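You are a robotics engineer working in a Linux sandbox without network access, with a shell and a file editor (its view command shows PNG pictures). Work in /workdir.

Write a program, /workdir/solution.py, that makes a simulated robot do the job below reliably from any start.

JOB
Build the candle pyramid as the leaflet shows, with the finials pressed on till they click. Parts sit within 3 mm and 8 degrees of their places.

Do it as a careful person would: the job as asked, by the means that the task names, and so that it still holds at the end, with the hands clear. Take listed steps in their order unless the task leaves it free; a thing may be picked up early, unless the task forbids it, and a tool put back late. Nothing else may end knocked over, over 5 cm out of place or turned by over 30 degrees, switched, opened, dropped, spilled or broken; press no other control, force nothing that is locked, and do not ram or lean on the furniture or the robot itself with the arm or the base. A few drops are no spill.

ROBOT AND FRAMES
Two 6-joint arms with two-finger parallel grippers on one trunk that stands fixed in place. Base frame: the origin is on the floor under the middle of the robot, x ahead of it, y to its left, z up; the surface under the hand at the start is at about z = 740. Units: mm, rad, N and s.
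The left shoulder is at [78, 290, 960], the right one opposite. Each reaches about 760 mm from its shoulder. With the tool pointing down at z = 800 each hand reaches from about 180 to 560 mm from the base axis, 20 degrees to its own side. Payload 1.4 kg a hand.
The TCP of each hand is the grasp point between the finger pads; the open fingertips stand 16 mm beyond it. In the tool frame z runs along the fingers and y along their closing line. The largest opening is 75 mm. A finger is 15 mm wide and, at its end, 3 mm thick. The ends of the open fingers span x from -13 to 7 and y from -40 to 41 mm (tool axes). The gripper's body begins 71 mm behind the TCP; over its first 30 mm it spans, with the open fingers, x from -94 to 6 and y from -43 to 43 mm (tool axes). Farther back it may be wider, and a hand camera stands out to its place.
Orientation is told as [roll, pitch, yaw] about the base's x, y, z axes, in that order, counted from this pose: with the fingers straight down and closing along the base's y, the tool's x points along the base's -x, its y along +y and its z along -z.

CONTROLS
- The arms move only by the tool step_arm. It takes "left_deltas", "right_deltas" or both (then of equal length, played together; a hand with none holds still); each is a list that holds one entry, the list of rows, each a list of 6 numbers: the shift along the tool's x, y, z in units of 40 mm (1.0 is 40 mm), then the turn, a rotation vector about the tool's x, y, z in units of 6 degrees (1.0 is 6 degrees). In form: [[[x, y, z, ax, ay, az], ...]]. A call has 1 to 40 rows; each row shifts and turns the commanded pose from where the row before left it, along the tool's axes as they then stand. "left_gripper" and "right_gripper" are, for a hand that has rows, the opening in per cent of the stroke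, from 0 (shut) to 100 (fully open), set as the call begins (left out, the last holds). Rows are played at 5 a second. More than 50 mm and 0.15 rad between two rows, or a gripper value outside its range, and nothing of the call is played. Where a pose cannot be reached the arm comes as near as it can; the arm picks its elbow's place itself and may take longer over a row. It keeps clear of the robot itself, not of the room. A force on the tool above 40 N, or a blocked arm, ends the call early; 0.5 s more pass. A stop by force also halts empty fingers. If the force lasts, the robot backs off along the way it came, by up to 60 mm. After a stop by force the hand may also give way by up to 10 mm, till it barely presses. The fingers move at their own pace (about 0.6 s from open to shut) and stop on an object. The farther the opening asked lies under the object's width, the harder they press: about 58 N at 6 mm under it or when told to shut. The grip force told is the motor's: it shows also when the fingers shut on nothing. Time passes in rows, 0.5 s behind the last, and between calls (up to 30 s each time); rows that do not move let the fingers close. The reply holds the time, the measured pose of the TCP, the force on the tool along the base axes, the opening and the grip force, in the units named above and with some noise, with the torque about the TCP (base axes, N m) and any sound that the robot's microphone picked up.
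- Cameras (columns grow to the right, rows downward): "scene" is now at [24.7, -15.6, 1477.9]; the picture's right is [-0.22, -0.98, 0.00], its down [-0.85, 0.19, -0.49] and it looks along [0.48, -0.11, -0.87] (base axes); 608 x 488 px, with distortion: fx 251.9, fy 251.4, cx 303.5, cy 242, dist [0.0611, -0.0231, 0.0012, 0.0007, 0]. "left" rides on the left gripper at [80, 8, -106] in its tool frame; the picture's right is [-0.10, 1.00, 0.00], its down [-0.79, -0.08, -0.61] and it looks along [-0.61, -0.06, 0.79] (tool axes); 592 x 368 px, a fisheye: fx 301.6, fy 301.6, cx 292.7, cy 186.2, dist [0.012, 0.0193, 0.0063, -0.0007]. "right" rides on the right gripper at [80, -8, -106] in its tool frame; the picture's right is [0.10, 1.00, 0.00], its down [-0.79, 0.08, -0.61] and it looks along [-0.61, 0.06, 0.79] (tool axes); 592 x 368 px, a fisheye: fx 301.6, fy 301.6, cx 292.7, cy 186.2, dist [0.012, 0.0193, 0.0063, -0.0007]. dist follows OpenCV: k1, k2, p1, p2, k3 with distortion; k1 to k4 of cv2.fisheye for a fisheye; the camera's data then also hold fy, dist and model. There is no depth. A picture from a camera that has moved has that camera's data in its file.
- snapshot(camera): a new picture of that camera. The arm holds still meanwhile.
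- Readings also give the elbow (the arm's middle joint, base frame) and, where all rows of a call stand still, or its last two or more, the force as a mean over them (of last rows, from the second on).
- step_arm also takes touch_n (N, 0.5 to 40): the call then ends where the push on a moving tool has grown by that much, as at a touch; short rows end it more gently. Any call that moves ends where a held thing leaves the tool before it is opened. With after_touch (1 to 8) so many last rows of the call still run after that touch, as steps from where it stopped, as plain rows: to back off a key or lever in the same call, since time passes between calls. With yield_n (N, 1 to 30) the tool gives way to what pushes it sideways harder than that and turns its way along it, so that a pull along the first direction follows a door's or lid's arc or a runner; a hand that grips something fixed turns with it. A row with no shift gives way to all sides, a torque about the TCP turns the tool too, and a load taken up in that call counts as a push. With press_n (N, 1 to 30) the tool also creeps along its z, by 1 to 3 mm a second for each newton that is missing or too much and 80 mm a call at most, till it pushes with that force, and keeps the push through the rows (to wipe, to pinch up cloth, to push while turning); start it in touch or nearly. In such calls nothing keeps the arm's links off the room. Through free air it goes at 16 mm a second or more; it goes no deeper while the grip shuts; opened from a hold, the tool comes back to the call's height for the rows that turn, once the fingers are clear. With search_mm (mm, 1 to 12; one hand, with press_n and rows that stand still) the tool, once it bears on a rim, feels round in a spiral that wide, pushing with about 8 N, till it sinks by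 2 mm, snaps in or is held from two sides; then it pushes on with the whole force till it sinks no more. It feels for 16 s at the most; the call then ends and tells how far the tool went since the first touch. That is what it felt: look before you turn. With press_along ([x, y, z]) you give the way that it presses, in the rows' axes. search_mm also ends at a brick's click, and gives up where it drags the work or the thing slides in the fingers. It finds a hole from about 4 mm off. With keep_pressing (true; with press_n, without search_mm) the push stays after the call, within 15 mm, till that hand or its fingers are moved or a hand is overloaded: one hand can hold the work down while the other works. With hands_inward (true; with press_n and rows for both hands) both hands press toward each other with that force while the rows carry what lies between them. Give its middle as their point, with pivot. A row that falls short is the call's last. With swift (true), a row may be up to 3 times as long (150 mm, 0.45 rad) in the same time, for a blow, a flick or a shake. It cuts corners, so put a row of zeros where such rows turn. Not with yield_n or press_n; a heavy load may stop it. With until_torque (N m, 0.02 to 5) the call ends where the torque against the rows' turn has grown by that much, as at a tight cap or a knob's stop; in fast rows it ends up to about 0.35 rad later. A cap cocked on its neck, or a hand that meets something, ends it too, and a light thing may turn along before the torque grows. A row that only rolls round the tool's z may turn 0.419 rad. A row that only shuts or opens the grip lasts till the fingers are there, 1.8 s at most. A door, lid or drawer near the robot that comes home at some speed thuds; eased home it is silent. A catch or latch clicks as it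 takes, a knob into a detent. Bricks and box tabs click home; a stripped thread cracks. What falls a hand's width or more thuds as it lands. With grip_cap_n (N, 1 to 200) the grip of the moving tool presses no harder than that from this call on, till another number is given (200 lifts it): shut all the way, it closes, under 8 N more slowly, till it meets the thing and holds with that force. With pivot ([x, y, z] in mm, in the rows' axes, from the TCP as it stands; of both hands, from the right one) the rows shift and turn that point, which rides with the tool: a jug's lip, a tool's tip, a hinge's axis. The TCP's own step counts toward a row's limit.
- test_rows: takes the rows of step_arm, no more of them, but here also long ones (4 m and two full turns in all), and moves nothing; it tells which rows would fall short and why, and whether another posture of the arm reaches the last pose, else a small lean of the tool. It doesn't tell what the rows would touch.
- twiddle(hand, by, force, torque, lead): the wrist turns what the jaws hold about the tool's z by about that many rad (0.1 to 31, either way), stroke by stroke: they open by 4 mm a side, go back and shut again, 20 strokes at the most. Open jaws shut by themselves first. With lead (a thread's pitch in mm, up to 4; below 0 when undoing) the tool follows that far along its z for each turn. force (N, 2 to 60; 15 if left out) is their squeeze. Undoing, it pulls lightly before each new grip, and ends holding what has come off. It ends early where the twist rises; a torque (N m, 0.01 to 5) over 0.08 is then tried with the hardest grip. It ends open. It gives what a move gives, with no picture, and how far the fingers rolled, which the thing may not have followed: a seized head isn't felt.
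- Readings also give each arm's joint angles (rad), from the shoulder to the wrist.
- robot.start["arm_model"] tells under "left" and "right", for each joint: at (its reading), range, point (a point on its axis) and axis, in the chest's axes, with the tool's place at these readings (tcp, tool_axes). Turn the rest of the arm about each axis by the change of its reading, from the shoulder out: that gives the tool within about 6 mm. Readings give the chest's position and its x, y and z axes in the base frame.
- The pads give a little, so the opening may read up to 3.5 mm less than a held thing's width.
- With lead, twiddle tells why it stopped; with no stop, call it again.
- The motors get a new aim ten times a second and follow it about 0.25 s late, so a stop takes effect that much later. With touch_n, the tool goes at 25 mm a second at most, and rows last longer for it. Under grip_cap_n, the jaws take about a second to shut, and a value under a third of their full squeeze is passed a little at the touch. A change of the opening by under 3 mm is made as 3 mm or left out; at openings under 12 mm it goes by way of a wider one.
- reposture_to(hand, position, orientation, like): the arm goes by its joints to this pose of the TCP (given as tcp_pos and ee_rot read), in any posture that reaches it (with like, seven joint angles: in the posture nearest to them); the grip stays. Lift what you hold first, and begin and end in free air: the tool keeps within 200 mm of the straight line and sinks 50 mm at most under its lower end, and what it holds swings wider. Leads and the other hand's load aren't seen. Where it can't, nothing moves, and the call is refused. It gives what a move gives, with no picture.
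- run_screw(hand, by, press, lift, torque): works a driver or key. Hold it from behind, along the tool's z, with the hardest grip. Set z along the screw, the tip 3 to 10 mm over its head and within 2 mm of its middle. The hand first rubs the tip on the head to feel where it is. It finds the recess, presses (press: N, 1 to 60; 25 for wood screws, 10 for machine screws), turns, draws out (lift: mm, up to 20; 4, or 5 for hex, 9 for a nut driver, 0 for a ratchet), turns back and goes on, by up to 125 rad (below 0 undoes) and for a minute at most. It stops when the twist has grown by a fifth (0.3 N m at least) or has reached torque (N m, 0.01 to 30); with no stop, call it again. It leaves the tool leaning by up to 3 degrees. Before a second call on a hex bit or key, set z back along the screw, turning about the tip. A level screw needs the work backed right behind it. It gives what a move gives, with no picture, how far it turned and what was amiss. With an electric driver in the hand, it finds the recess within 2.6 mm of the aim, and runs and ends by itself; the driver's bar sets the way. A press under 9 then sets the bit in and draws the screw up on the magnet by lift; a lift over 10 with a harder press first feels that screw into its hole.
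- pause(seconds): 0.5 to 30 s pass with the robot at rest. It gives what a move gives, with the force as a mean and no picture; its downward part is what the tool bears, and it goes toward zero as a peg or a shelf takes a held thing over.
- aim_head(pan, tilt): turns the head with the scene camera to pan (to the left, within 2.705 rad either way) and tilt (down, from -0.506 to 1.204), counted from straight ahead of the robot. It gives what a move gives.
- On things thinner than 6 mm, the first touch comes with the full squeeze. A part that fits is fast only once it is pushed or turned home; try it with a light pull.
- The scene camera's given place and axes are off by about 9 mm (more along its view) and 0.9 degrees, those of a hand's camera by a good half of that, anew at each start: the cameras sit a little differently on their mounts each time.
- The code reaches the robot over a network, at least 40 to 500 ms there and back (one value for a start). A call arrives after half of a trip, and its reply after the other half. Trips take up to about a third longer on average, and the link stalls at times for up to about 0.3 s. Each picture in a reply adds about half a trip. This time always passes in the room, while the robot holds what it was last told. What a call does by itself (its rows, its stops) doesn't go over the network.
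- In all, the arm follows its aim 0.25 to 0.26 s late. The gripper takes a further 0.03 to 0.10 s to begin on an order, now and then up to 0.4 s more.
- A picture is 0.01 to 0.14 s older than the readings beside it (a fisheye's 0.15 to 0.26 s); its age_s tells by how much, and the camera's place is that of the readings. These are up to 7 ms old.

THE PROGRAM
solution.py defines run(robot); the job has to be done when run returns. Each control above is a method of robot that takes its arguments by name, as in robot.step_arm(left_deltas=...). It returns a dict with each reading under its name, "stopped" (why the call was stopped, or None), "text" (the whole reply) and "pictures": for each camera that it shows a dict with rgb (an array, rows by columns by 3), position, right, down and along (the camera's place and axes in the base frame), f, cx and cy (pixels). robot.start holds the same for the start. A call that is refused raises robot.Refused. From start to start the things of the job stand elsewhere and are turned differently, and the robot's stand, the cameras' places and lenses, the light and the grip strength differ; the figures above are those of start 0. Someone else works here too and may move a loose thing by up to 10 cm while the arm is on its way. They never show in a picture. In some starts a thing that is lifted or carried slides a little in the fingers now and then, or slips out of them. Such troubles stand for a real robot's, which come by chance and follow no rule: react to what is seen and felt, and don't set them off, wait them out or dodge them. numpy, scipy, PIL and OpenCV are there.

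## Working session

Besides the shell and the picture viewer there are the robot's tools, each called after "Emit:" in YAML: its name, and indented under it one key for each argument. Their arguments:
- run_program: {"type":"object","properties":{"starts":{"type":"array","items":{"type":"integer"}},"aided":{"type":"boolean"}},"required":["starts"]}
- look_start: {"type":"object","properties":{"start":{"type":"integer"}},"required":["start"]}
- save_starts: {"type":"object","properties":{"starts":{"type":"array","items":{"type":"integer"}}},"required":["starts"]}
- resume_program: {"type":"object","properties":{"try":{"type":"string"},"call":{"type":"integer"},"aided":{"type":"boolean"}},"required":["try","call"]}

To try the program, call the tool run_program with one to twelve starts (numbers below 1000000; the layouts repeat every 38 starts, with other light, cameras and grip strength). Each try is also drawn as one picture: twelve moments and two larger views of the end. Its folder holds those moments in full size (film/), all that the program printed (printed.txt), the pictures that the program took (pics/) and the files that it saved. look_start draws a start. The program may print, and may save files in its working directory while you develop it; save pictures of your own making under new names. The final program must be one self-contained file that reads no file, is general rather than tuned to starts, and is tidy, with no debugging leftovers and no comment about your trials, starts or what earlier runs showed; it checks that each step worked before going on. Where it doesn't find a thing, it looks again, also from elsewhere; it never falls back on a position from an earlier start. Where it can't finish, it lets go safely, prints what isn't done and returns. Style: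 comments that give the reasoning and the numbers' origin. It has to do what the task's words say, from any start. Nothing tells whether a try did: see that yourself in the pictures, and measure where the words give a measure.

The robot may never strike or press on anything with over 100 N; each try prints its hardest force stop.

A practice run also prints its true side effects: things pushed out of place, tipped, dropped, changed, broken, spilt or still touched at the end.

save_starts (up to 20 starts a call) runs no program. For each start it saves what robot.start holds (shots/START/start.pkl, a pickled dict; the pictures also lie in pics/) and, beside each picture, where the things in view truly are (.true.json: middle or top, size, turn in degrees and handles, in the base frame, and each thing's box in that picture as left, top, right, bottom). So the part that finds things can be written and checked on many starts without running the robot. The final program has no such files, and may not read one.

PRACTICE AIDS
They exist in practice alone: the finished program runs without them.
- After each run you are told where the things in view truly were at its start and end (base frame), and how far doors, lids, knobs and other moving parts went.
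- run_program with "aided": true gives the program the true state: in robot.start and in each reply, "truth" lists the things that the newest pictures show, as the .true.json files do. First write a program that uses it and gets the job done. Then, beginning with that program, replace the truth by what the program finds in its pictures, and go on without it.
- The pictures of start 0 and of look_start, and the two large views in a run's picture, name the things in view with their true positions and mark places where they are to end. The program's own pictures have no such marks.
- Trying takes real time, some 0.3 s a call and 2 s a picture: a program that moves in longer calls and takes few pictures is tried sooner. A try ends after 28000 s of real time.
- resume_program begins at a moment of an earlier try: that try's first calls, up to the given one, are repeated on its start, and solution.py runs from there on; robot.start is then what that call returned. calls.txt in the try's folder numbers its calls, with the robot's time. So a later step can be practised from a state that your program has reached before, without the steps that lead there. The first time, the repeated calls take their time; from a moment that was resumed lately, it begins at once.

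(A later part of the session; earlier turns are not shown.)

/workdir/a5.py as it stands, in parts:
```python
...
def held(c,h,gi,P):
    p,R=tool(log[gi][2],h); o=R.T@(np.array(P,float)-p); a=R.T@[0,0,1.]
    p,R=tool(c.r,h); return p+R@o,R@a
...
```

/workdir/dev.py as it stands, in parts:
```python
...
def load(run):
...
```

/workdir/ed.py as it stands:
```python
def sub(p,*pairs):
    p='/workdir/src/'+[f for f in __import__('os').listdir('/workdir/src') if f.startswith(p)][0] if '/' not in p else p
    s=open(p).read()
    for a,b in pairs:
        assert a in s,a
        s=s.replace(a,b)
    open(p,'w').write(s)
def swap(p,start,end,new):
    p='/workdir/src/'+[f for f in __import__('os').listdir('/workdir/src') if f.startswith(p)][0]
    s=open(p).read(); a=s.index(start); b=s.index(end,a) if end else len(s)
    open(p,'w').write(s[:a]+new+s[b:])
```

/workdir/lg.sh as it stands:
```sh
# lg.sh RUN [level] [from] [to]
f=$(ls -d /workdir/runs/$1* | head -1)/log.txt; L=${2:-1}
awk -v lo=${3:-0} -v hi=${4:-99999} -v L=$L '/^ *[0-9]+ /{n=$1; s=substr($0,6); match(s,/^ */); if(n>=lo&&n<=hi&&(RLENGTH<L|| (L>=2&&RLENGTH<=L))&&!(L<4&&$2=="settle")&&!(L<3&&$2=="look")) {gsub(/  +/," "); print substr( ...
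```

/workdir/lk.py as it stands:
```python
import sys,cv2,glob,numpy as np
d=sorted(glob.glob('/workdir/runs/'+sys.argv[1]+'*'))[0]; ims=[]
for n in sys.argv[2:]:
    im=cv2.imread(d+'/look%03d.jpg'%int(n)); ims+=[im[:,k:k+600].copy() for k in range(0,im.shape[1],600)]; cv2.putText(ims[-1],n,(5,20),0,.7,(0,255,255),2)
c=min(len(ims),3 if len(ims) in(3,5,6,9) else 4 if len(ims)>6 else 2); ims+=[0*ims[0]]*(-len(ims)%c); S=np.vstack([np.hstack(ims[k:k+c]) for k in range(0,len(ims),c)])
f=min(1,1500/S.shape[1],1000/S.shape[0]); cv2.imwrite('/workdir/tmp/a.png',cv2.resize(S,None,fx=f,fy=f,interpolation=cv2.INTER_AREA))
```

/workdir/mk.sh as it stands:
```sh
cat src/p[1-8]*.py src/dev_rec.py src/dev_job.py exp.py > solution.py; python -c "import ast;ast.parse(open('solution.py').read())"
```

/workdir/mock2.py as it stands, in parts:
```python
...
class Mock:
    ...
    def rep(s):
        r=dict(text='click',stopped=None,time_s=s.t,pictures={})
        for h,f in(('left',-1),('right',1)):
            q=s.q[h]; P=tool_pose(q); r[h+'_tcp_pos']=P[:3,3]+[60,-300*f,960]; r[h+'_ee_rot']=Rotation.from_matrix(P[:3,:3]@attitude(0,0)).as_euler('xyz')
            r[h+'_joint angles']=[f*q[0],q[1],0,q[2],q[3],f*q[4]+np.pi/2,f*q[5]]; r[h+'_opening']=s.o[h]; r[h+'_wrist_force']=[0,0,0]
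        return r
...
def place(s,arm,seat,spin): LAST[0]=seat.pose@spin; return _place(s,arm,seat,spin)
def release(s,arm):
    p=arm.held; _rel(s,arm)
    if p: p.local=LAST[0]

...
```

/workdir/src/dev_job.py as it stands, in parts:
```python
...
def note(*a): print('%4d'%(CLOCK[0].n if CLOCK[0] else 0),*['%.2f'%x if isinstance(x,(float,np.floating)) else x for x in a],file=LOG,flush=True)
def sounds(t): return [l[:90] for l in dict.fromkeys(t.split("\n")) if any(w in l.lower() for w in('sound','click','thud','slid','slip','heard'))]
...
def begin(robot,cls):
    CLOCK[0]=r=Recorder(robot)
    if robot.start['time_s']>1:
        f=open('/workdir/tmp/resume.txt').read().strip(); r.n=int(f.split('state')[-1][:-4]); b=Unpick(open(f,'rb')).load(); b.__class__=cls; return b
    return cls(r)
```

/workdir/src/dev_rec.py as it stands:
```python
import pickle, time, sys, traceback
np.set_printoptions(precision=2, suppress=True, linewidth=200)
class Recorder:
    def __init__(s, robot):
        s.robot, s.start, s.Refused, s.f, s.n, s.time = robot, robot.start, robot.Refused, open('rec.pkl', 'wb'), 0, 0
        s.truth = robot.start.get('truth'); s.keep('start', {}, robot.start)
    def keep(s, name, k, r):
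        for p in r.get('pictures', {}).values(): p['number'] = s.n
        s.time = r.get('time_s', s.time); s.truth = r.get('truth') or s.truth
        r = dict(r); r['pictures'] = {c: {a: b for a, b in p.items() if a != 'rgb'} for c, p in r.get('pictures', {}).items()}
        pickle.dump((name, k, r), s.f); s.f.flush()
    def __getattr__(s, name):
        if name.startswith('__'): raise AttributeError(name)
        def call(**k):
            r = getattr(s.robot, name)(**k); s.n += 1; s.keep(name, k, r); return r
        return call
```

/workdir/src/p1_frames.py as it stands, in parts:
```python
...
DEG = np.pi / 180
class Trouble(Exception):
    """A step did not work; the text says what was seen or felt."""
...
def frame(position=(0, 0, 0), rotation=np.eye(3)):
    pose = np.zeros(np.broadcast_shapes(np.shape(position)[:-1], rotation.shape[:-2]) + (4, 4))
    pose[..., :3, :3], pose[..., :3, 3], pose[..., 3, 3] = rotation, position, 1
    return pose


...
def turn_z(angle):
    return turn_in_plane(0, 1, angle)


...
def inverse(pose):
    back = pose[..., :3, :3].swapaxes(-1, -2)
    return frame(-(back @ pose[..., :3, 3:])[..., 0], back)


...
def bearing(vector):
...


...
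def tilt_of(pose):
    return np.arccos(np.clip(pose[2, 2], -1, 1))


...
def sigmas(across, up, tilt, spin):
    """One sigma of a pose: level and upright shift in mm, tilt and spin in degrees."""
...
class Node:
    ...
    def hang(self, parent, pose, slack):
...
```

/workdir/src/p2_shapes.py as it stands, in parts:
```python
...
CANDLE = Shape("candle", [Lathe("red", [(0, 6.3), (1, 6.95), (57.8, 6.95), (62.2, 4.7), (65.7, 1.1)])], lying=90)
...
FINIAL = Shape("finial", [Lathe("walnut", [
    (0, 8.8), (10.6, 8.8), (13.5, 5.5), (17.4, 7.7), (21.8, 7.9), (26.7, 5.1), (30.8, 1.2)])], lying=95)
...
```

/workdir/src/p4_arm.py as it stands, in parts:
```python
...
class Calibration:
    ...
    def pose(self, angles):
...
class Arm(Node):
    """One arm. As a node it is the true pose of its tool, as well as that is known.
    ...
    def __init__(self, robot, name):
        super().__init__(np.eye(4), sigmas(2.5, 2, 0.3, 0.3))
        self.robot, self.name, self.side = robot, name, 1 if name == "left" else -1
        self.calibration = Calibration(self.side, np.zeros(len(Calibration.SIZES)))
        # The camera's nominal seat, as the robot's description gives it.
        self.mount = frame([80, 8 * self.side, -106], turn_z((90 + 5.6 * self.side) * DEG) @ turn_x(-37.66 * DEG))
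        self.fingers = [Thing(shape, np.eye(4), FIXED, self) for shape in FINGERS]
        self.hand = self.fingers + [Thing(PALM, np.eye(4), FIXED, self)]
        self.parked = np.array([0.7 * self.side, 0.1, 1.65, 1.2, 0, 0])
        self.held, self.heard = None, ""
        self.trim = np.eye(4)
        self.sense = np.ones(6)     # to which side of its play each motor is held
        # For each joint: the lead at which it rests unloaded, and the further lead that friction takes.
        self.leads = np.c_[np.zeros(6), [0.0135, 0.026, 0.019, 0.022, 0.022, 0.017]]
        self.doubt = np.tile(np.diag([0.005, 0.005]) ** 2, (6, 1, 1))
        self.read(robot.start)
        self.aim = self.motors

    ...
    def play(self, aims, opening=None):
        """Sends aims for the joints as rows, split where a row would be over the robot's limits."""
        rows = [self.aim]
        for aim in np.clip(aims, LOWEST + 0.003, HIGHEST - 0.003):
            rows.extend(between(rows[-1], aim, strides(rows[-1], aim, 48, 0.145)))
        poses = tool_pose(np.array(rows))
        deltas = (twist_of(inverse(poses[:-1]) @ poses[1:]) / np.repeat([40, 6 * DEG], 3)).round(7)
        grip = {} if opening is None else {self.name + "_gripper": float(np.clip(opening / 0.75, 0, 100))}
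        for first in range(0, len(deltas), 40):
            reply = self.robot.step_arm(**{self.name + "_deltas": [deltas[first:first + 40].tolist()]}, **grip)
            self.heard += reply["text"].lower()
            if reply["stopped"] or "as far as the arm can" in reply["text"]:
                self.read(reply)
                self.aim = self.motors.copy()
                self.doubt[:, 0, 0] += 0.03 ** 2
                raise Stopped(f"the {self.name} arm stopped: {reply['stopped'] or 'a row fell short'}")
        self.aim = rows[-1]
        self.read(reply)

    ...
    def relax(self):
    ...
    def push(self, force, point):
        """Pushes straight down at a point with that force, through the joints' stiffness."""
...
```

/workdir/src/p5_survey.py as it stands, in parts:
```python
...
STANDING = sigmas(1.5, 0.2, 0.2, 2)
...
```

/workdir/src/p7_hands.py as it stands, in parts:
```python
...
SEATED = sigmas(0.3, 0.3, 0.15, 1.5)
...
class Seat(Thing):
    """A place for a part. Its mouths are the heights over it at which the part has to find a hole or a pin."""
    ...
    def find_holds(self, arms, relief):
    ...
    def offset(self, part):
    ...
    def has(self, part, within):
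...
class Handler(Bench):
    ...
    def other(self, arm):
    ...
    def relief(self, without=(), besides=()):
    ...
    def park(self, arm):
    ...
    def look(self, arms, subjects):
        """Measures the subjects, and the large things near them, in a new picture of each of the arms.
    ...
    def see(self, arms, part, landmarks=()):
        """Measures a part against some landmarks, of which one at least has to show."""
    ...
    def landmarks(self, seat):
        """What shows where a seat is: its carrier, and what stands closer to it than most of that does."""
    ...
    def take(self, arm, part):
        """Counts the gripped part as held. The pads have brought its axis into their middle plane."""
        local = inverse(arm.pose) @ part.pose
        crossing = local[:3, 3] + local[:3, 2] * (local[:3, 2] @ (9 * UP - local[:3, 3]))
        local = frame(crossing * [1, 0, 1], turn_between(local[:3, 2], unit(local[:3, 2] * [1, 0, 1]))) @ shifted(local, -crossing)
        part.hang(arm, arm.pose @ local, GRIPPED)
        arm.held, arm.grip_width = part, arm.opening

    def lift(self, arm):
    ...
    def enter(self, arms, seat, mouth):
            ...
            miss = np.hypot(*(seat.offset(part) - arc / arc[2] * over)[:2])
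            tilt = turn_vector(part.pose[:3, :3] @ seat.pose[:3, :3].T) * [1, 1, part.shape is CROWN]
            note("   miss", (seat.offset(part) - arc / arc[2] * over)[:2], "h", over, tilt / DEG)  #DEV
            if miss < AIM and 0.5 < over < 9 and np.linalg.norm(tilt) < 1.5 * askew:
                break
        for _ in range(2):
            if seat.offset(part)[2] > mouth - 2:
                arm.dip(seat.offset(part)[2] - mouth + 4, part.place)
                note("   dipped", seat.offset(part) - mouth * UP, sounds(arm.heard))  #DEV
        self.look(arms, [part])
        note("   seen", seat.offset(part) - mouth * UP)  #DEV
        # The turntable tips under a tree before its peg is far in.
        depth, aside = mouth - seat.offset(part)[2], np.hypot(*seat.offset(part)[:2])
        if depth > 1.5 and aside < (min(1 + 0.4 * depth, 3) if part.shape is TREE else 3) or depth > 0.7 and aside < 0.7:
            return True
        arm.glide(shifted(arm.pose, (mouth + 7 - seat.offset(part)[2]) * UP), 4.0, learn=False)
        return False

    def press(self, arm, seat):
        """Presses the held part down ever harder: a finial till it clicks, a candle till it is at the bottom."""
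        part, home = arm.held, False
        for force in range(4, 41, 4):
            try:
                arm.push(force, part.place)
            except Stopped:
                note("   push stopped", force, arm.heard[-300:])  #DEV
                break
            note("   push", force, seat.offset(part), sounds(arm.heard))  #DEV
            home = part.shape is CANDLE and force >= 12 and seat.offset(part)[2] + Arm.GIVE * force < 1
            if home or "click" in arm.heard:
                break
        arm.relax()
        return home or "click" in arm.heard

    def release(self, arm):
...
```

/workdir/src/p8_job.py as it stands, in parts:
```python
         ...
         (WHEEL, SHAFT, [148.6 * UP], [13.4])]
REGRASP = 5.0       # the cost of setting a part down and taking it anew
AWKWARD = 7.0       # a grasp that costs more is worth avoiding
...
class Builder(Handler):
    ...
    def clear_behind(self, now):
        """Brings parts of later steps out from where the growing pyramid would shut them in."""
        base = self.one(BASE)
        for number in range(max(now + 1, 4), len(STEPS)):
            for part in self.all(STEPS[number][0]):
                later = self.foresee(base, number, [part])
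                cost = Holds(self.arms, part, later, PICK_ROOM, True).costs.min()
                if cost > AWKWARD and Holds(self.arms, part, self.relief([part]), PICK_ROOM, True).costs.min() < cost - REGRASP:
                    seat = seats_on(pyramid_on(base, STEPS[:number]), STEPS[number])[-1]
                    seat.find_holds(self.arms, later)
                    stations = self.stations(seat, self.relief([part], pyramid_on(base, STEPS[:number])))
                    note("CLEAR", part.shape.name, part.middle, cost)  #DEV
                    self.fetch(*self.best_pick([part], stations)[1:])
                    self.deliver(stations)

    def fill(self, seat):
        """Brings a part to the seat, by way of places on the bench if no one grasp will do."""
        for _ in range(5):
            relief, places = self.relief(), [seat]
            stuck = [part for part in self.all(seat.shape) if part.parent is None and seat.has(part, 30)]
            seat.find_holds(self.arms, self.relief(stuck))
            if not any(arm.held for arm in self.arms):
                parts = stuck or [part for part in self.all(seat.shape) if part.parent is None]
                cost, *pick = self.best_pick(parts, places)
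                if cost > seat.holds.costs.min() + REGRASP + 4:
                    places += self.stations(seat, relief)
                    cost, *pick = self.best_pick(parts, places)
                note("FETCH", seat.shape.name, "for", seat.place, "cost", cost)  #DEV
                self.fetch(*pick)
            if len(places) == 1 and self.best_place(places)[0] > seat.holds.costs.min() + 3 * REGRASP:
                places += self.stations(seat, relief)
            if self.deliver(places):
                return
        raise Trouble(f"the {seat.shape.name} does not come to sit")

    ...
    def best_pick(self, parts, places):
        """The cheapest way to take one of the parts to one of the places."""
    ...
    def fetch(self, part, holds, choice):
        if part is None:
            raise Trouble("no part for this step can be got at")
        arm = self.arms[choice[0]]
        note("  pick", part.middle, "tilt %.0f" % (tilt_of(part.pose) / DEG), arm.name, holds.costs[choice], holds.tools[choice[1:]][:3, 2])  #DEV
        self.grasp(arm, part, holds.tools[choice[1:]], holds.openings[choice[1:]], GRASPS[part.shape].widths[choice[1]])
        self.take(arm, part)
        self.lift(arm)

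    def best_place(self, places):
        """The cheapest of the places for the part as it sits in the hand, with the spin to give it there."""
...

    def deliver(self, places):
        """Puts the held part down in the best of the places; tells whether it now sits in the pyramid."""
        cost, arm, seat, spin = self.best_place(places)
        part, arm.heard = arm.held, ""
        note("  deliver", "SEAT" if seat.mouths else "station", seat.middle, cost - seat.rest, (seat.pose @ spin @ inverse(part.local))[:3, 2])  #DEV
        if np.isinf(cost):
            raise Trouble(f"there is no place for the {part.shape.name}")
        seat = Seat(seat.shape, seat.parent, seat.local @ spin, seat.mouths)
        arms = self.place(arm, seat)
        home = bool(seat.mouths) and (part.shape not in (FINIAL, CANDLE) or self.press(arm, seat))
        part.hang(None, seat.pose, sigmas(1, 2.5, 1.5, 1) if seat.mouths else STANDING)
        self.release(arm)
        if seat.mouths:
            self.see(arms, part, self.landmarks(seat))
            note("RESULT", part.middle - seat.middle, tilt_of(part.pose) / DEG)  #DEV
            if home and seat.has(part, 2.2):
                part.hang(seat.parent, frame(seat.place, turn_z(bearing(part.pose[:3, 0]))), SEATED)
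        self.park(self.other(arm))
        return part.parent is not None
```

Emit:
resume_program:
  try: "029_start0"
  call: 831
  aided: true

```text
start 0: the program ran to its end; ended at 1706 s after 130 calls; force stops 0; side effects: py finial3 is still touched; picture: runs/030_start0/film.png
truly, at the start (base frame, mm): pyramid base middle [585.0, -49.0, 755.0], turned -89.0 degrees; maple turntable middle [421.0, -306.0, 753.0], turned -14.0 degrees; cherry crown middle [585.0, -240.0, 752.0], turned -90.0 degrees; fan shaft middle [358.0, -184.0, 825.0], turned -90.0 degrees; vane wheel middle [608.0, 164.0, 763.0], turned -79.0 degrees; maple pillar middle [388.0, 221.0, 822.0], turned -85.0 degrees; turned tree middle [413.0, 6.0, 767.0], turned -91.0 degrees; red candle middle [334.0, 217.0, 780.0], turned -85.0 degrees; maple pillar middle [392.0, 174.0, 822.0], turned -85.0 degrees; turned tree middle [462.0, 83.0, 767.0], turned -58.0 degrees; red candle middle [338.0, 169.0, 780.0], turned -85.0 degrees; maple pillar middle [396.0, 126.0, 822.0], turned -85.0 degrees; turned tree middle [314.0, -151.0, 767.0], turned 135.0 degrees; red candle middle [342.0, 121.0, 780.0], turned -85.0 degrees; maple pillar middle [400.0, 78.0, 822.0], turned -85.0 degrees; turned tree middle [473.0, -200.0, 767.0], turned 84.0 degrees
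truly, at the end (base frame, mm): pyramid base middle [526.0, -54.0, 755.0], turned -53.0 degrees; maple turntable middle [526.0, -55.0, 776.0], turned 33.0 degrees; cherry crown middle [524.0, -52.0, 915.0], turned -55.0 degrees; fan shaft middle [358.0, -184.0, 825.0], turned -90.0 degrees; vane wheel middle [608.0, 164.0, 763.0], turned -79.0 degrees; maple pillar middle [469.0, -46.0, 818.0], turned -109.0 degrees; turned tree middle [542.0, -80.0, 791.0], turned -125.0 degrees; red candle middle [463.0, -103.0, 796.0], turned -138.0 degrees; maple pillar middle [518.0, -112.0, 818.0], turned -90.0 degrees; turned tree middle [501.0, -71.0, 791.0], turned 38.0 degrees; red candle middle [478.0, 9.0, 796.0], turned -88.0 degrees; maple pillar middle [534.0, 3.0, 818.0], turned -101.0 degrees; turned tree middle [510.0, -29.0, 791.0], turned 106.0 degrees; red candle middle [574.0, -118.0, 796.0], turned -67.0 degrees; maple pillar middle [581.0, -62.0, 851.0], turned -112.0 degrees; turned tree middle [551.0, -38.0, 791.0], turned 97.0 degrees
Trouble: the pillar is not where it was expected.
```

```bash
cd /workdir; bash lg.sh 030 3 | grep -v settle | cut -c1-120
```

```text
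 831 FETCH crown for [524.16 -53.8 870.04] cost 1.90
 831 pick [ 580.26 -239.41 752.26] tilt 0 right 0.95 [ 0.64 0. -0.77]
 835 look 1 cr70 arm [-1. 1.2 -0. ]
 838 look 2 cr69 arm [ 0.3 0. -0.2]
 840 at grasp [-0.53 0.57 0.6 ]
 841 opening 30.80 32.00 [14.63 -0.47 25.23]
 843 look 3 cr66 arm [0. 0. 0.]
 843 deliver SEAT [524.24 -53.82 882.54] 0.83 [ 0.51 0.39 -0.77]
 849 observer [-136.94 237.19 58.22] 0.71 472 43
 852 look 4 ba65 pi89 pi84 pi86 pi83 cr64 | pi69 pi74 pi73 pi80 cr52 arm [-0.9 1.1 1.2]
 859 look 5 ba0 pi82 pi83 pi85 pi75 cr62 | pi70 pi57 pi76 pi74 cr56 arm [-0.1 0.1 0.1]
 859 miss [0.55 0.04] h 5.26 [-0.16 0.11 -0.05]
 860 dipped [-0.06 0.05 -3.3 ] []
 862 look 6 cr63 | cr55 arm [-0.4 1.1 -0.2]
 862 seen [-0.52 1.1 -2.88]
 863 lowered [1.46 0.26 1.76]
 868 look 7 pi85 pi81 pi96 pi86 cr69 | pi68 pi73 pi75 pi76 cr62 arm [-0.4 -1.1 1.3]
 868 RESULT [-0.47 -0.38 -1.45] 0.19
 869 CHECKPOINT crown t=1540 cpu=6
 869 FETCH finial for [580.89 -61.44 878.87] cost 4.92
 869 pick [ 328.54 -266.85 748.38] tilt 95 right 2.93 [ 0.38 -0.32 -0.87]
 875 look 8 lo96 fi72 arm [-0.3 1.1 1.7]
 880 look 9 lo93 fi51 arm [-0.3 0.2 0.6]
 882 at grasp [0.92 0.42 0.59]
 883 opening 16.70 18.00 [ 9.01 1.08 16.06]
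 885 look 10 lo96 fi76 arm [ 0.4 -0. -0.2]
 885 deliver SEAT [580.94 -61.46 894.27] 1.36 [ 0.63 0.66 -0.4 ]
 893 observer [ -0. 220.08 46.78] 0.31 333 208
 896 look 11 pi80 cr70 fi74 | pi64 cr57 fi74 arm [-1.7 0.9 2.1]
 900 look 12 pi85 cr64 fi65 | pi66 cr57 fi62 arm [-0.2 0.4 0.5]
 900 miss [ 0.05 -0.6 ] h 5.01 [ 0.83 -0.62 -0. ]
 901 dipped [-0.23 -0.5 -1.89] []
 902 dipped [-0.1 -0.46 -4.22] []
 904 look 13 cr66 fi61 | cr58 fi74 arm [ 1.6 -1.4 -1.6]
 904 seen [-0.48 -3.58 -5.01]
 912 look 14 pi83 cr63 fi64 | pi66 cr54 fi70 arm [-1.8 1.5 1.6]
 912 miss [0.42 3.1 ] h 4.46 [ 1.51 -0.47 -0. ]
 917 look 15 pi84 cr68 fi60 | pi66 cr51 fi80 arm [-0. 0.3 0.8]
 917 miss [-0.08 0.47] h 3.56 [-0. -0.29 -0. ]
 918 dipped [-0.28 0.54 -2.17] []
 920 look 16 cr61 fi59 | cr53 fi78 arm [ 0.5 -1. -1.1]
 920 seen [-0.35 -1.23 -2.22]
 921 push 4 [-4.39 -3.79 -2.02] []
 922 push 8 [-5.25 -4.94 -5.27] []
 923 push 12 [-5.7 -5.93 -8.27] ['heard: snap']
 924 push 16 [ -7.13 -6.31 -12.51] ['heard: snaptime_s: 1638.3']
 925 push 20 [ -7.48 -6.36 -18.49] ['heard: snaptime_s: 1638.3']
 926 push stopped 24 allow a turn about the tool's z of: [2.269, -1.92]
chest position: [-0.1, -0.1, 960.0]
chest axes: [[1.0, -0.0001, 0.0], [0.0001, 1.0, 0.0], [0.0, 0.0, 1.0]]
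head pan, tilt: [-0.002, 1.051]
stops so far: 1
stopped in row 4 (right hand): the arm was blocked; the commanded pose is now the measured one
 932 look 17 cr62 fi94 | pi72 cr54 fi69 arm [-0.7 0.9 2.5]
 932 RESULT [ 0.14 -0.1 -1.68] 2.14
 933 FETCH finial for [580.85 -60.48 879.81] cost 2.97
 933 pick [581.02 -60.69 893.54] tilt 2 right 1.53 [ 0.6 0.32 -0.73]
 944 look 18 cr65 fi86 arm [-1.7 1.7 1.4]
 948 look 19 cr68 fi92 arm [ 0.7 -0.2 -0.1]
 949 at grasp [-0.96 -0.27 -1.1 ]
 950 opening 16.70 18.00 [ 8.21 -0.12 16.71]
 952 look 20 cr19 fi78 arm [0. 0. 0.]
 952 deliver SEAT [578.58 -62.68 895.34] 1.39 [ 0.6 0.32 -0.73]
 958 observer [ -0. 273.88 58.22] 0.26 338 162
 961 look 21 pi5 cr20 fi77 | pi30 cr18 fi51 arm [-0.5 -0.2 1.1]
 961 TROUBLE the pillar is not where it was expected
<run_path>.Trouble: the pillar is not where it was expected
RuntimeError: stop
```

```bash
cd /workdir && python lk.py 030 5 12 13 17; python - <<'EOF'
import pickle
f=open('/workdir/runs/030_start0/rec.pkl','rb'); R=[]
try:
    while 1: R.append(pickle.load(f))
except EOFError: pass
for n,k,r in R:
    if 'snap' in r.get('text','') and n=='step_arm': print([x for x in r.keys()]); print(r['text'][-420:]); print(r.get('heard'))
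EOF
```

```text
['stopped', 'text', 'time_s', 'left_tcp_pos', 'left_ee_rot', 'left_wrist_force', 'left_ft_torque', 'left_opening', 'left_finger_force', 'left_joint angles', 'left_elbow', 'right_tcp_pos', 'right_ee_rot', 'right_wrist_force', 'right_ft_torque', 'right_opening', 'right_finger_force', 'right_joint angles', 'right_elbow', "right joints allow a turn about the tool's z of", 'chest position', 'chest axes', 'head pan, tilt', 'heard', 'truth', 'pictures']
ce: [1.6, 0.1, 15.1]
right_ft_torque: [0.14, 0.04, 0.1]
right_opening: 16.7
right_finger_force: 57.6
right_joint angles: [0.298, 0.595, 0.0, 1.792, -0.3, 1.091, -0.185]
right_elbow: [219.9, -250.8, 1179.2]
right joints allow a turn about the tool's z of: [2.269, -1.92]
chest position: [-0.3, -0.1, 960.0]
chest axes: [[1.0, 0.0, 0.0002], [0.0, 1.0, 0.0], [-0.0002, 0.0, 1.0]]
head pan, tilt: [-0.002, 1.051]
heard: snap
snap
```

View /workdir/tmp/a.png

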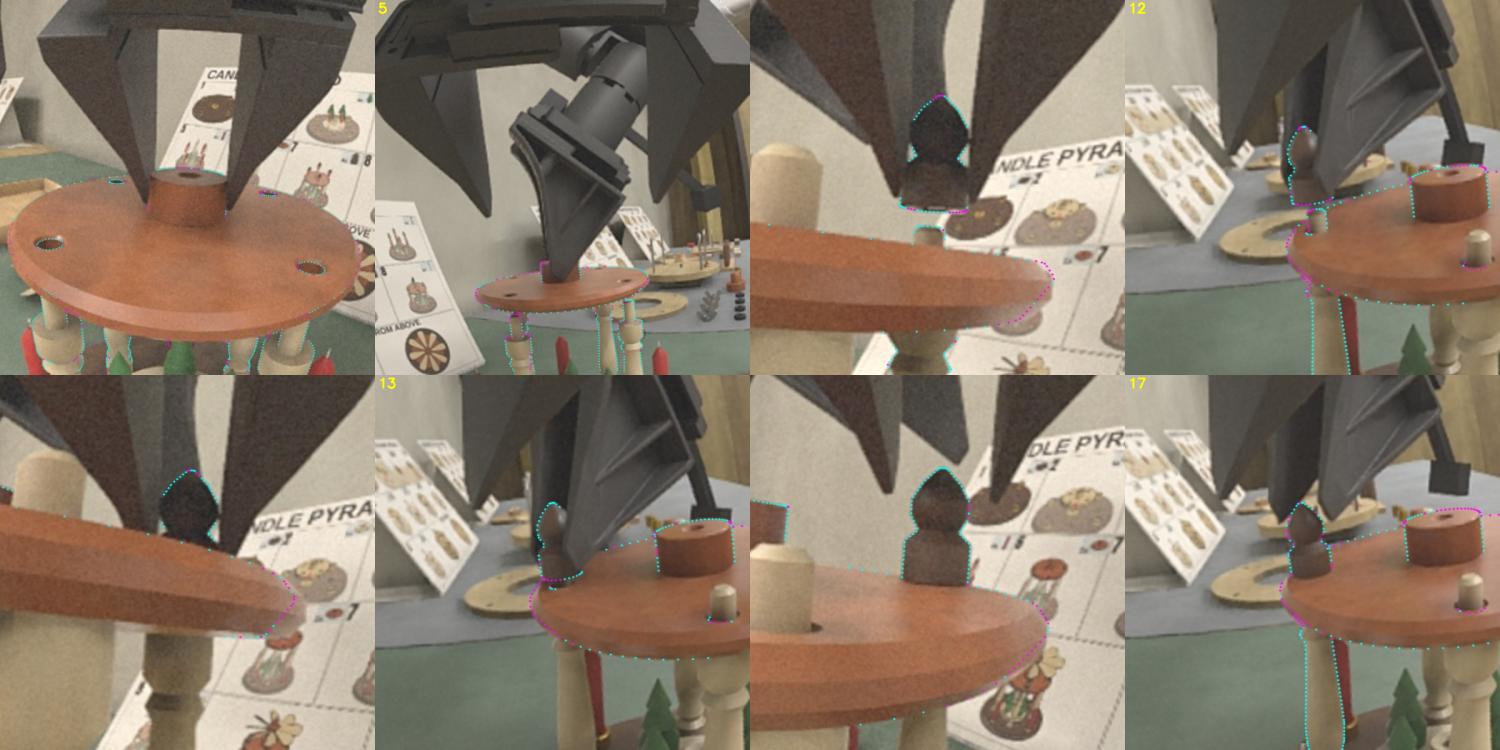

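```bash
cd /workdir && cat > tmp/e3.py <<'EOF'
import sys; sys.path.insert(0,'/workdir')
from ed import *
sub('p4',('self.held, self.heard = None, ""','self.held, self.clicked = None, False'),
('self.heard += reply["text"].lower()','self.clicked |= any(sound in str(reply.get("heard")) for sound in ("snap", "click"))\n            if reply.get("heard") or reply["stopped"]: note(" HEARD", reply.get("heard"), reply["stopped"])  #DEV'))
swap('p7','    def press(','    def release','''    def press(self, arm, seat):
        """Presses the held part down ever harder: a finial till it clicks, a candle till it is at the bottom."""
        part, home = arm.held, False
        for force in range(4, 41, 4):
            try:
                arm.push(force, part.place)
            except Stopped:
                break
            note("   push", force, seat.offset(part))  #DEV
            home = part.shape is CANDLE and force >= 12 and seat.offset(part)[2] + Arm.GIVE * force < 1
            if home or arm.clicked:
                break
        arm.relax()
        return home or arm.clicked

''')
sub('p7',(", sounds(arm.heard))",")"),
("""        self.look(arms, [part])
        note("   seen\"""","""        self.look(arms, [*self.landmarks(seat), part])
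        note("   seen\""""),
("arm.held, arm.grip_width = part, arm.opening","arm.held, arm.grip_width, arm.clicked = part, arm.opening, False"))
swap('p8','    def deliver(',None,'''    def deliver(self, places):
        """Puts the held part down in the best of the places; tells whether it now sits in the pyramid."""
        cost, arm, seat, spin = self.best_place(places)
        note("  deliver", "SEAT" if seat.mouths else "station", seat.middle, cost - seat.rest, (seat.pose @ spin @ inverse(arm.held.local))[:3, 2])  #DEV
        if np.isinf(cost):
            raise Trouble(f"there is no place for the {arm.held.shape.name}")
        seat = Seat(seat.shape, seat.parent, seat.local @ spin, seat.mouths)
        return self.finish(self.place(arm, seat), seat)

    def finish(self, arms, seat):
        """Presses the held part home if it is a tight one, lets go of it and looks whether it sits."""
        arm, part = arms[0], arms[0].held
        home = bool(seat.mouths) and (part.shape not in TIGHT or self.press(arm, seat))
        part.hang(None, seat.pose, sigmas(1, 2.5, 1.5, 1) if seat.mouths else STANDING)
        self.release(arm)
        if seat.mouths:
            self.see(arms, part, self.landmarks(seat))
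            note("RESULT", part.middle - seat.middle, tilt_of(part.pose) / DEG)  #DEV
            if home and seat.has(part, 5 if arm.clicked else 2.5):
                part.hang(seat.parent, frame(seat.place, turn_z(bearing(part.pose[:3, 0]))), SEATED)
        self.park(self.other(arm))
        return part.parent is not None


''')
sub('p8',("""            seat.find_holds(self.arms, self.relief(stuck))
            if not any(arm.held for arm in self.arms):
""","""            seat.find_holds(self.arms, self.relief(stuck))
            if stuck and seat.shape in TIGHT and np.hypot(*seat.offset(stuck[0])[:2]) < 4 and tilt_of(stuck[0].pose) < 12 * DEG:
                # It has found its way in. Lifting a finial from here could pull its pillar out.
                if self.finish([self.fetch(*self.best_pick(stuck, places)[1:])], seat):
                    return
                continue
            if not any(arm.held for arm in self.arms):
"""),
("                self.fetch(*pick)\n","                self.lift(self.fetch(*pick))\n"),
("self.fetch(*self.best_pick([part], stations)[1:])","self.lift(self.fetch(*self.best_pick([part], stations)[1:]))"),
("""        self.take(arm, part)
        self.lift(arm)
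""","""        self.take(arm, part)
        return arm
"""),
("REGRASP = 5.0 ","TIGHT = CANDLE, FINIAL\nREGRASP = 5.0 "))
sub('dev_job',("b.__class__=cls; return b","b.__class__=cls\n        for a in b.arms: a.clicked=False\n        return b"))
EOF
python tmp/e3.py; sed -i "s/dict(text='click',/dict(text='',heard='snap',/" mock2.py; bash mk.sh && python mock2.py 0 2>&1 | tail -3; tail -1 tmp/m0/log.txt; echo /workdir/runs/030_start0/state869.pkl > tmp/resume.txt
```

```text
 477 DONE
```

Emit:
resume_program:
  try: "030_start0"
  call: 869
  aided: true

```text
start 0: the program ran to its end; ended at 2592 s after 620 calls; force stops 0; side effects: py shaft is still touched; picture: runs/031_start0/film.png
truly, at the start (base frame, mm): pyramid base middle [585.0, -49.0, 755.0], turned -89.0 degrees; maple turntable middle [421.0, -306.0, 753.0], turned -14.0 degrees; cherry crown middle [585.0, -240.0, 752.0], turned -90.0 degrees; fan shaft middle [358.0, -184.0, 825.0], turned -90.0 degrees; vane wheel middle [608.0, 164.0, 763.0], turned -79.0 degrees; maple pillar middle [388.0, 221.0, 822.0], turned -85.0 degrees; turned tree middle [413.0, 6.0, 767.0], turned -91.0 degrees; red candle middle [334.0, 217.0, 780.0], turned -85.0 degrees; maple pillar middle [392.0, 174.0, 822.0], turned -85.0 degrees; turned tree middle [462.0, 83.0, 767.0], turned -58.0 degrees; red candle middle [338.0, 169.0, 780.0], turned -85.0 degrees; maple pillar middle [396.0, 126.0, 822.0], turned -85.0 degrees; turned tree middle [314.0, -151.0, 767.0], turned 135.0 degrees; red candle middle [342.0, 121.0, 780.0], turned -85.0 degrees; maple pillar middle [400.0, 78.0, 822.0], turned -85.0 degrees; turned tree middle [473.0, -200.0, 767.0], turned 84.0 degrees
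truly, at the end (base frame, mm): pyramid base middle [527.0, -53.0, 755.0], turned -53.0 degrees; maple turntable middle [527.0, -53.0, 776.0], turned 33.0 degrees; cherry crown middle [527.0, -52.0, 883.0], turned -53.0 degrees; fan shaft middle [526.0, -52.0, 878.0], turned -88.0 degrees; vane wheel middle [608.0, 164.0, 763.0], turned -79.0 degrees; maple pillar middle [470.0, -45.0, 819.0], turned -109.0 degrees; turned tree middle [543.0, -78.0, 791.0], turned -125.0 degrees; red candle middle [464.0, -102.0, 796.0], turned -138.0 degrees; maple pillar middle [519.0, -110.0, 819.0], turned -89.0 degrees; turned tree middle [502.0, -69.0, 791.0], turned 38.0 degrees; red candle middle [479.0, 10.0, 796.0], turned -88.0 degrees; maple pillar middle [535.0, 5.0, 819.0], turned -101.0 degrees; turned tree middle [511.0, -28.0, 791.0], turned 107.0 degrees; red candle middle [576.0, -117.0, 796.0], turned -67.0 degrees; maple pillar middle [585.0, -61.0, 819.0], turned -109.0 degrees; red candle middle [591.0, -5.0, 796.0], turned -151.0 degrees
Trouble: the fan shaft does not go in.
```

```bash
cd /workdir; bash lg.sh 031 3 | grep -v -E "settle|at grasp|opening|observer" | cut -c1-100
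```

```text
 869 FETCH finial for [580.89 -61.44 878.87] cost 4.92
 869 pick [ 328.54 -266.85 748.38] tilt 95 right 2.93 [ 0.38 -0.32 -0.87]
 874 look 1 lo96 fi74 arm [-0.5 1. 1. ]
 877 look 2 lo95 fi54 arm [-0.3 0.5 0.9]
 882 look 3 lo96 fi78 arm [ 0.5 -0. -0.1]
 882 deliver SEAT [580.94 -61.46 894.27] 1.36 [ 0.63 0.67 -0.4 ]
 891 look 4 pi79 cr67 fi73 | pi67 cr56 fi77 arm [-1.5 1.1 2.3]
 896 look 5 pi85 cr63 fi64 | pi68 cr58 fi69 arm [-0.5 0.4 0.3]
 896 miss [-0.17 -0.6 ] h 5.69 [ 0.84 -0.84 -0. ]
 897 dipped [-0.79 -0.7 -4.33]
 899 look 6 va60 pi83 cr65 fi64 | pi70 cr57 fi73 arm [ 0.5 -0.7 -0.5]
 899 seen [-0.21 -0.23 -4.44]
 900 push 4 [-2.73 -2.18 -2.05]
 901 push 8 [-2.63 -4.17 -4.72]
 902 HEARD snap None
 902 push 12 [-2.61 -5.73 -8.17]
 908 look 7 cr71 fi91 | pi70 cr56 fi75 arm [-0.2 -0.5 -0.3]
 908 RESULT [-0.16 -0.39 -0.45] 0.76
 909 CHECKPOINT finial t=1622 cpu=6
 909 FETCH finial for [532.44 4.02 879.35] cost 6.17
 909 pick [ 329.12 -349.65 748.4 ] tilt 95 right 3.91 [ 0.41 0.29 -0.87]
 914 look 8 fi76 arm [ 0.5 0.3 -0.6]
 918 look 9 fi59 arm [-1.1 -0.5 1.1]
 933 look 10 fi78 arm [0. 0. 0.]
 933 deliver SEAT [532.5 3.96 894.75] 1.39 [ 0.91 0.12 -0.41]
 945 look 11 pi78 cr63 fi81 | pi86 cr65 fi59 arm [-0.9 1.2 1.1]
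 952 look 12 pi83 cr76 fi76 | pi79 cr65 fi60 arm [-0.3 0.4 0.9]
 952 miss [-0.22 0.08] h 4.18 [-0.32 0.01 0. ]
 953 dipped [-0.99 -0.22 -6.88]
 955 look 13 va77 pi85 cr67 fi75 | pi89 cr61 fi46 arm [ 0.1 -0.8 -0.7]
 955 seen [-1.08 -0.4 -6.41]
 956 push 4 [-2.33 -0.59 -1.63]
 957 push 8 [-3.38 -0.41 -4.03]
 958 HEARD snap None
 958 push 12 [-3.78 -0.71 -7.94]
 964 look 14 cr63 fi95 | pi90 cr66 fi83 arm [-0.8 -0.1 0.5]
 964 RESULT [-0.31 -0.16 -0.13] 0.17
 965 CHECKPOINT finial t=1733 cpu=9
 965 FETCH finial for [ 515.28 -110.28 878.96] cost 10.60
 965 pick [ 305.73 -116.29 748.41] tilt 95 right 7.63 [-0.18 -0. -0.98]
 970 look 15 lo94 fi81 arm [-1.3 0.5 1.4]
 973 look 16 lo93 fi76 arm [-0.1 -0.3 0.1]
 976 look 17 lo94 fi82 arm [ 0.2 0. -0.2]
 976 deliver SEAT [ 515.28 -110.3 894.36] 1.66 [ 0.41 0.91 -0.07]
 985 look 18 pi72 cr54 fi72 | pi80 cr47 fi90 arm [-0.6 0.3 1.6]
 992 look 19 pi72 cr50 fi71 | pi86 cr47 fi88 arm [-0.5 -0. 1.1]
 992 miss [ 0.28 -0. ] h 3.69 [-1.13 -0.55 -0. ]
 993 dipped [-0.1 -0.22 -2.96]
 995 look 20 pi76 cr55 fi65 | pi85 cr49 fi82 arm [-0. 0. -0.]
 995 seen [-0.25 0.08 -2.95]
 996 push 4 [-2.1 -0.96 -0.71]
 997 push 8 [-1.38 -1.79 -2.65]
 998 HEARD snap None
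 998 push 12 [-1.11 -2.86 -5.62]
1004 look 21 pi73 cr56 fi93 | pi85 cr47 fi94 arm [ 0.5 -0. -0.2]
1004 RESULT [-0.12 0.21 0.05] 1.01
1005 CHECKPOINT finial t=1816 cpu=13
1005 FETCH finial for [466.82 -45.94 879.3 ] cost 14.51
1005 pick [ 565.66 -345.55 748.37] tilt 95 right 2.48 [ 0.28 -0.19 -0.94]
1012 look 22 fi79 arm [-0.4 1.6 -0.8]
1016 look 23 fi71 arm [ 0.4 0.2 -0.5]
1022 look 24 fi78 arm [0. 0. 0.]
1022 deliver station [ 468. -308. 748.43] 1.56 [ 0. 0.37 -0.93]
1025 look 25 lo83 ba65 fi79 arm [-0. -0.4 0.9]
1030 FETCH finial for [466.5 -46.72 879.21] cost 3.82
1030 pick [ 468. -308. 748.43] tilt 95 right 1.89 [-0. -0.5 -0.87]
1034 look 26 fi80 arm [ 0.6 -5.5 0. ]
1037 look 27 fi59 arm [-0.1 -0. 0.8]
1054 look 28 fi82 arm [0. 0. 0.]
1054 deliver SEAT [466.54 -46.77 894.61] 1.30 [ 0.81 0.42 -0.4 ]
1065 look 29 pi82 cr53 fi84 | pi68 cr63 fi75 arm [-0.2 1. 1.4]
1071 look 30 pi90 cr70 fi72 | pi66 cr64 fi74 arm [-0.1 -0.3 0.3]
1071 miss [ 0.41 -0.24] h 6.04 [-0.11 -0.13 -0. ]
1072 dipped [-0.15 -0.45 -3.08]
1074 look 31 pi80 cr71 fi70 | pi74 cr61 fi70 arm [ 0.4 -0.2 -0.8]
1074 seen [-0.35 -0.57 -2.87]
1075 push 4 [-4.09 -2.35 -0.7 ]
1076 push 8 [-5.17 -3.01 -3.08]
1077 HEARD snap None
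1077 push 12 [-6.53 -3.49 -6.49]
1083 look 32 pi71 cr51 fi81 | pi75 cr66 fi70 arm [-0.8 0.5 0.6]
1083 RESULT [-0.09 0.26 -0.18] 0.71
1084 CHECKPOINT finial t=1971 cpu=18
1084 FETCH fan shaft for [523.58 -53.92 774.34] cost 2.00
1084 pick [ 355.28 -184.8 824.93] tilt 0 right 1.03 [ 0.72 0.27 -0.64]
1089 look 33 tu84 cr62 fa80 arm [-0.6 0.5 1.5]
1091 look 34 lo97 tu78 fa81 arm [ 0.2 -0.2 -1.3]
1095 look 35 lo98 cr76 fa80 arm [-0. 0.2 1.1]
1095 deliver SEAT [523.64 -54.23 855.35] 0.83 [ 0.67 0.38 -0.64]
1111 look 36 fa86 | cr58 fa91 arm [-0.2 0.1 -0.4]
1121 look 37 fa86 | cr58 fa90 arm [-0.1 -0. 0.3]
1121 miss [0.49 0.18] h 3.80 [-0.19 0. 0. ]
1122 dipped [ 0.1 -0.15 -3.71]
1124 look 38 fa88 | cr57 fa94 arm [-0.2 -0. 0.2]
1124 seen [ 0.15 -0.23 -3.68]
1130 look 39 cr59 fa78 | cr60 fa84 arm [-0.2 0.3 1.4]
1130 miss [-0.41 -0.6 ] h 4.99 [-0.21 -0.24 -0. ]
1136 look 40 cr60 fa76 | cr57 fa82 arm [ 0.1 0.2 -0.2]
1136 miss [-0.44 -0.62] h 5.20 [-0.24 -0.26 -0. ]
1141 look 41 cr62 fa77 | cr57 fa83 arm [ 0. -0.1 0. ]
1141 miss [-0.56 -0.62] h 5.53 [-0.16 -0.31 -0. ]
1157 look 42 cr60 fa78 | cr59 fa83 arm [0.1 0. 0.2]
1157 miss [-0.67 -0.7 ] h 5.70 [-0.2 -0.25 -0. ]
1172 look 43 cr60 fa79 | cr58 fa83 arm [ 0.3 -0. -0.4]
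1172 miss [-0.64 -0.61] h 6.03 [-0.15 -0.31 -0. ]
1175 look 44 cr61 fa78 | cr57 fa81 arm [ 0.6 -0.1 -0.1]
1175 miss [ 0.01 -0.26] h 6.37 [ 0.15 -0.8 -0. ]
1176 dipped [-0.54 -0.44 -1.77]
1177 dipped [-0.51 -0.42 -1.94]
1179 look 45 cr57 fa76 | cr58 fa82 arm [-0.2 0.4 -0.1]
1179 seen [-0.07 0.31 -1.7 ]
1180 lowered [ 2.48 2.07 11.59]
1185 look 46 cr69 fa62 | cr58 fa78 arm [-2. -0.3 1.2]
1185 RESULT [-0.45 0.29 -4.97] 0.17
1187 FETCH fan shaft for [523.87 -53.44 774.44] cost 1.94
1187 pick [523.64 -53.37 850.47] tilt 0 right 0.97 [ 0.66 0.38 -0.64]
1191 look 47 cr67 fa72 arm [-1.4 0.4 1.6]
1195 look 48 cr68 fa82 arm [-0.3 0.3 0.6]
1203 look 49 cr61 fa81 arm [ 0.2 -0.4 -0.1]
1203 deliver SEAT [523.32 -53.84 855.46] 0.83 [ 0.67 0.39 -0.63]
1214 look 50 fa88 | tu59 lo72 cr50 fa85 arm [-0.8 -0.4 -0.6]
1221 look 51 fa87 | tu61 lo73 cr49 fa79 arm [0. 0.1 0.1]
1221 miss [ 0.15 -0.24] h 5.16 [ 0.06 -0.26 -0. ]
1222 dipped [-0.29 -0.32 -3.37]
1224 look 52 fa87 | tu65 lo72 cr51 fa80 arm [-0.2 -0.2 0.2]
1224 seen [ 0.5 -1.01 -3.36]
1236 look 53 cr63 fa80 | tu61 lo73 cr49 fa62 arm [0.5 0.1 1.9]
1236 miss [-0.74 -0.14] h 3.49 [-0.29 0.57 0. ]
1240 look 54 cr61 fa78 | tu62 lo74 cr49 fa64 arm [-0.5 0.1 0.3]
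1240 miss [-0.36 0.07] h 4.70 [ 0.07 -0.08 -0. ]
1241 dipped [-1.22 -0.44 -1.84]
1242 dipped [-1.25 -0.46 -1.92]
1244 look 55 cr62 fa74 | tu64 lo76 cr50 fa68 arm [-1. 0.2 0.6]
1244 seen [-0.44 0.19 -1.66]
1245 lowered [ 5.42 3.12 12.64]
1250 look 56 cr74 fa65 | tu61 lo74 cr55 fa65 arm [-0.4 0.7 0.1]
1250 RESULT [ 0.23 -0.29 -4.81] 0.39
1251 FETCH fan shaft for [523.58 -52.3 774.6 ] cost 1.94
1251 pick [524.34 -52.89 850.79] tilt 0 right 0.97 [ 0.66 0.38 -0.65]
1257 look 57 cr65 fa70 arm [-1.6 0.6 1.7]
1260 look 58 cr73 fa84 arm [-0.4 -0.1 0.1]
1265 look 59 cr65 fa81 arm [ 0.7 -0.1 0.5]
1265 deliver SEAT [522.97 -53.54 855.63] 0.83 [ 0.67 0.38 -0.64]
1276 look 60 fa88 | cr59 fa95 arm [-0.8 -0.1 -1.7]
1285 look 61 fa85 | cr60 fa95 arm [0.1 0.1 0.5]
1285 miss [ 0.15 -0.24] h 6.23 [ 0.08 -0.26 -0. ]
1286 dipped [-0.16 -0.41 -2.05]
1288 look 62 fa84 | cr59 fa93 arm [ 0. -0. -0.1]
1288 seen [ 0.3 -0.68 -2.09]
1292 look 63 cr64 fa78 | cr59 fa76 arm [-0.1 0.8 1.9]
1292 miss [-1.57 -0.68] h 5.95 [-0.09 0.17 0. ]
1306 look 64 cr58 fa74 | cr58 fa73 arm [ 0.7 0.2 -0.2]
1306 miss [-1.28 -0.47] h 4.92 [0.03 0.06 0. ]
1322 look 65 cr63 fa78 | cr60 fa76 arm [ 0.2 0.2 -0.1]
1322 miss [-1.31 -0.4 ] h 4.15 [-0.06 0.29 -0. ]
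1327 look 66 cr55 fa78 | cr57 fa73 arm [ 0.8 0.2 -0.2]
1327 miss [-0.78 -0.33] h 4.43 [ 0.02 -0.07 -0. ]
1343 look 67 cr55 fa75 | cr56 fa74 arm [ 0.3 -0.1 -0.3]
1343 miss [-0.11 0.08] h 5.43 [ 0.44 -0.67 -0. ]
1351 look 68 cr52 fa75 | cr57 fa74 arm [ 0.7 0.1 -0.1]
1351 miss [-0.69 -0.21] h 4.81 [ 0.19 -0.06 -0. ]
1352 dipped [-1.01 -0.16 -1.74]
1353 dipped [-0.94 -0.17 -1.82]
1355 look 69 cr58 fa79 | cr57 fa74 arm [-0.6 0.1 -0.1]
1355 seen [-0.63 -0.13 -1.26]
1356 lowered [ 6.38 3.6 12.73]
1361 look 70 cr69 fa86 | cr57 fa82 arm [ 5.1 -1. -4.3]
1361 RESULT [ 1.28 0.63 11.46] 0.49
1362 FETCH fan shaft for [520.15 -53.69 774.61] cost 2.01
1362 pick [525.21 -50.88 866.96] tilt 0 right 0.97 [ 0.67 0.38 -0.64]
1367 look 71 fa73 arm [ 2.6 1.5 -1.4]
1370 look 72 cr70 fa85 arm [ 2.2 -0.7 -0.2]
1374 look 73 cr47 fa83 arm [-2.7 0.2 1.3]
1374 deliver SEAT [523.88 -51.56 855.56] 0.83 [ 0.64 0.36 -0.67]
1383 look 74 fa85 | cr44 fa92 arm [-2.8 -0.3 0.2]
1391 look 75 fa87 | cr54 fa83 arm [1.9 0. 1.9]
1391 miss [-1.62 -2.15] h 2.33 [-1.05 1.42 0. ]
1403 look 76 fa86 | cr59 fa83 arm [3.1 0.1 2.5]
1403 miss [1.15 0.13] h 2.41 [ 0.1 -0.18 0. ]
1408 look 77 fa87 | cr59 fa78 arm [2. 0.1 1. ]
1408 miss [-0.15 -0.02] h 2.30 [ 0.2 -0.22 0. ]
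1409 dipped [-0.87 -0.22 -2.61]
1411 look 78 fa86 | cr56 fa80 arm [-0.1 -0. 0.2]
1411 seen [-0.71 -0.14 -2.56]
1417 look 79 cr53 fa82 | cr57 fa73 arm [-5. 0.3 -4.8]
1417 miss [-2.99 -1.3 ] h 12.05 [-0.1 -0. -0. ]
1424 look 80 cr60 fa81 | cr60 fa74 arm [-0.3 0.8 0. ]
1424 miss [-1.07 -0.19] h 5.44 [ 0.06 0.22 -0. ]
1437 look 81 cr57 fa83 | cr58 fa73 arm [ 0.3 0.6 -0.2]
1437 miss [-0.81 -0.05] h 6.00 [ 0.22 -0.1 -0. ]
1441 look 82 cr61 fa84 | cr57 fa74 arm [ 0.2 0.3 -0. ]
1441 miss [-0.88 -0.26] h 6.05 [ 0.11 -0.11 -0. ]
1444 look 83 cr60 fa84 | cr57 fa73 arm [ 0.2 0.1 -0.2]
1444 miss [-0.78 -0.18] h 6.17 [ 0.22 -0.28 -0. ]
1448 look 84 cr56 fa83 | cr55 fa68 arm [-0. 0.1 -0.3]
1448 miss [-0.71 -0.3 ] h 6.43 [ 0.19 -0.4 -0. ]
1449 dipped [-1.19 -0.16 -1.01]
1450 dipped [-1.19 -0.16 -1.01]
1452 look 85 cr57 fa79 | cr58 fa74 arm [-0.9 -0.4 0.1]
1452 seen [-0.06 -0.04 -0.41]
1457 look 86 cr58 fa83 | cr56 fa74 arm [0.8 0.1 0.4]
1457 miss [-0.77 -0.39] h 4.74 [ 0.02 -0.04 0. ]
1463 look 87 cr54 fa82 | cr58 fa73 arm [ 0.3 -0. -0.2]
1463 miss [-0.62 -0.26] h 4.86 [ 0.13 -0.18 0. ]
1468 look 88 cr57 fa84 | cr56 fa72 arm [ 0. -0. -0.1]
1468 miss [-0.38 -0.13] h 4.90 [ 0.16 -0.29 0. ]
1469 dipped [-0.89 0.13 -1.25]
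1470 dipped [-0.89 0.13 -1.25]
1472 look 89 cr58 fa80 | cr57 fa74 arm [-0.8 -0.4 -0.1]
1472 seen [-0.12 -0.02 -0.48]
1476 look 90 cr53 fa83 | cr59 fa74 arm [ 0.8 0.1 -0. ]
1476 miss [0.23 0.2 ] h 3.65 [ 0.23 -0.45 -0. ]
1477 dipped [ 0.18 0.04 -1.03]
1478 dipped [ 0.18 0.04 -1.03]
1480 look 91 cr59 fa80 | cr57 fa74 arm [-0.4 0. -0. ]
1480 seen [ 0.32 0.25 -0.65]
1484 look 92 cr57 fa83 | cr58 fa74 arm [0.4 0.2 0.1]
1484 miss [-0.28 -0.23] h 4.23 [-0.03 -0.26 -0. ]
1485 dipped [-0.34 -0.33 -1.23]
1486 dipped [-0.42 -0.33 -1.23]
1488 look 93 cr58 fa81 | cr57 fa71 arm [-0.6 -0.1 -0.2]
1488 seen [-0.11 -0.24 -0.67]
1489 TROUBLE the fan shaft does not go in
<run_path>.Trouble: the fan shaft does not go in
RuntimeError: stop
```

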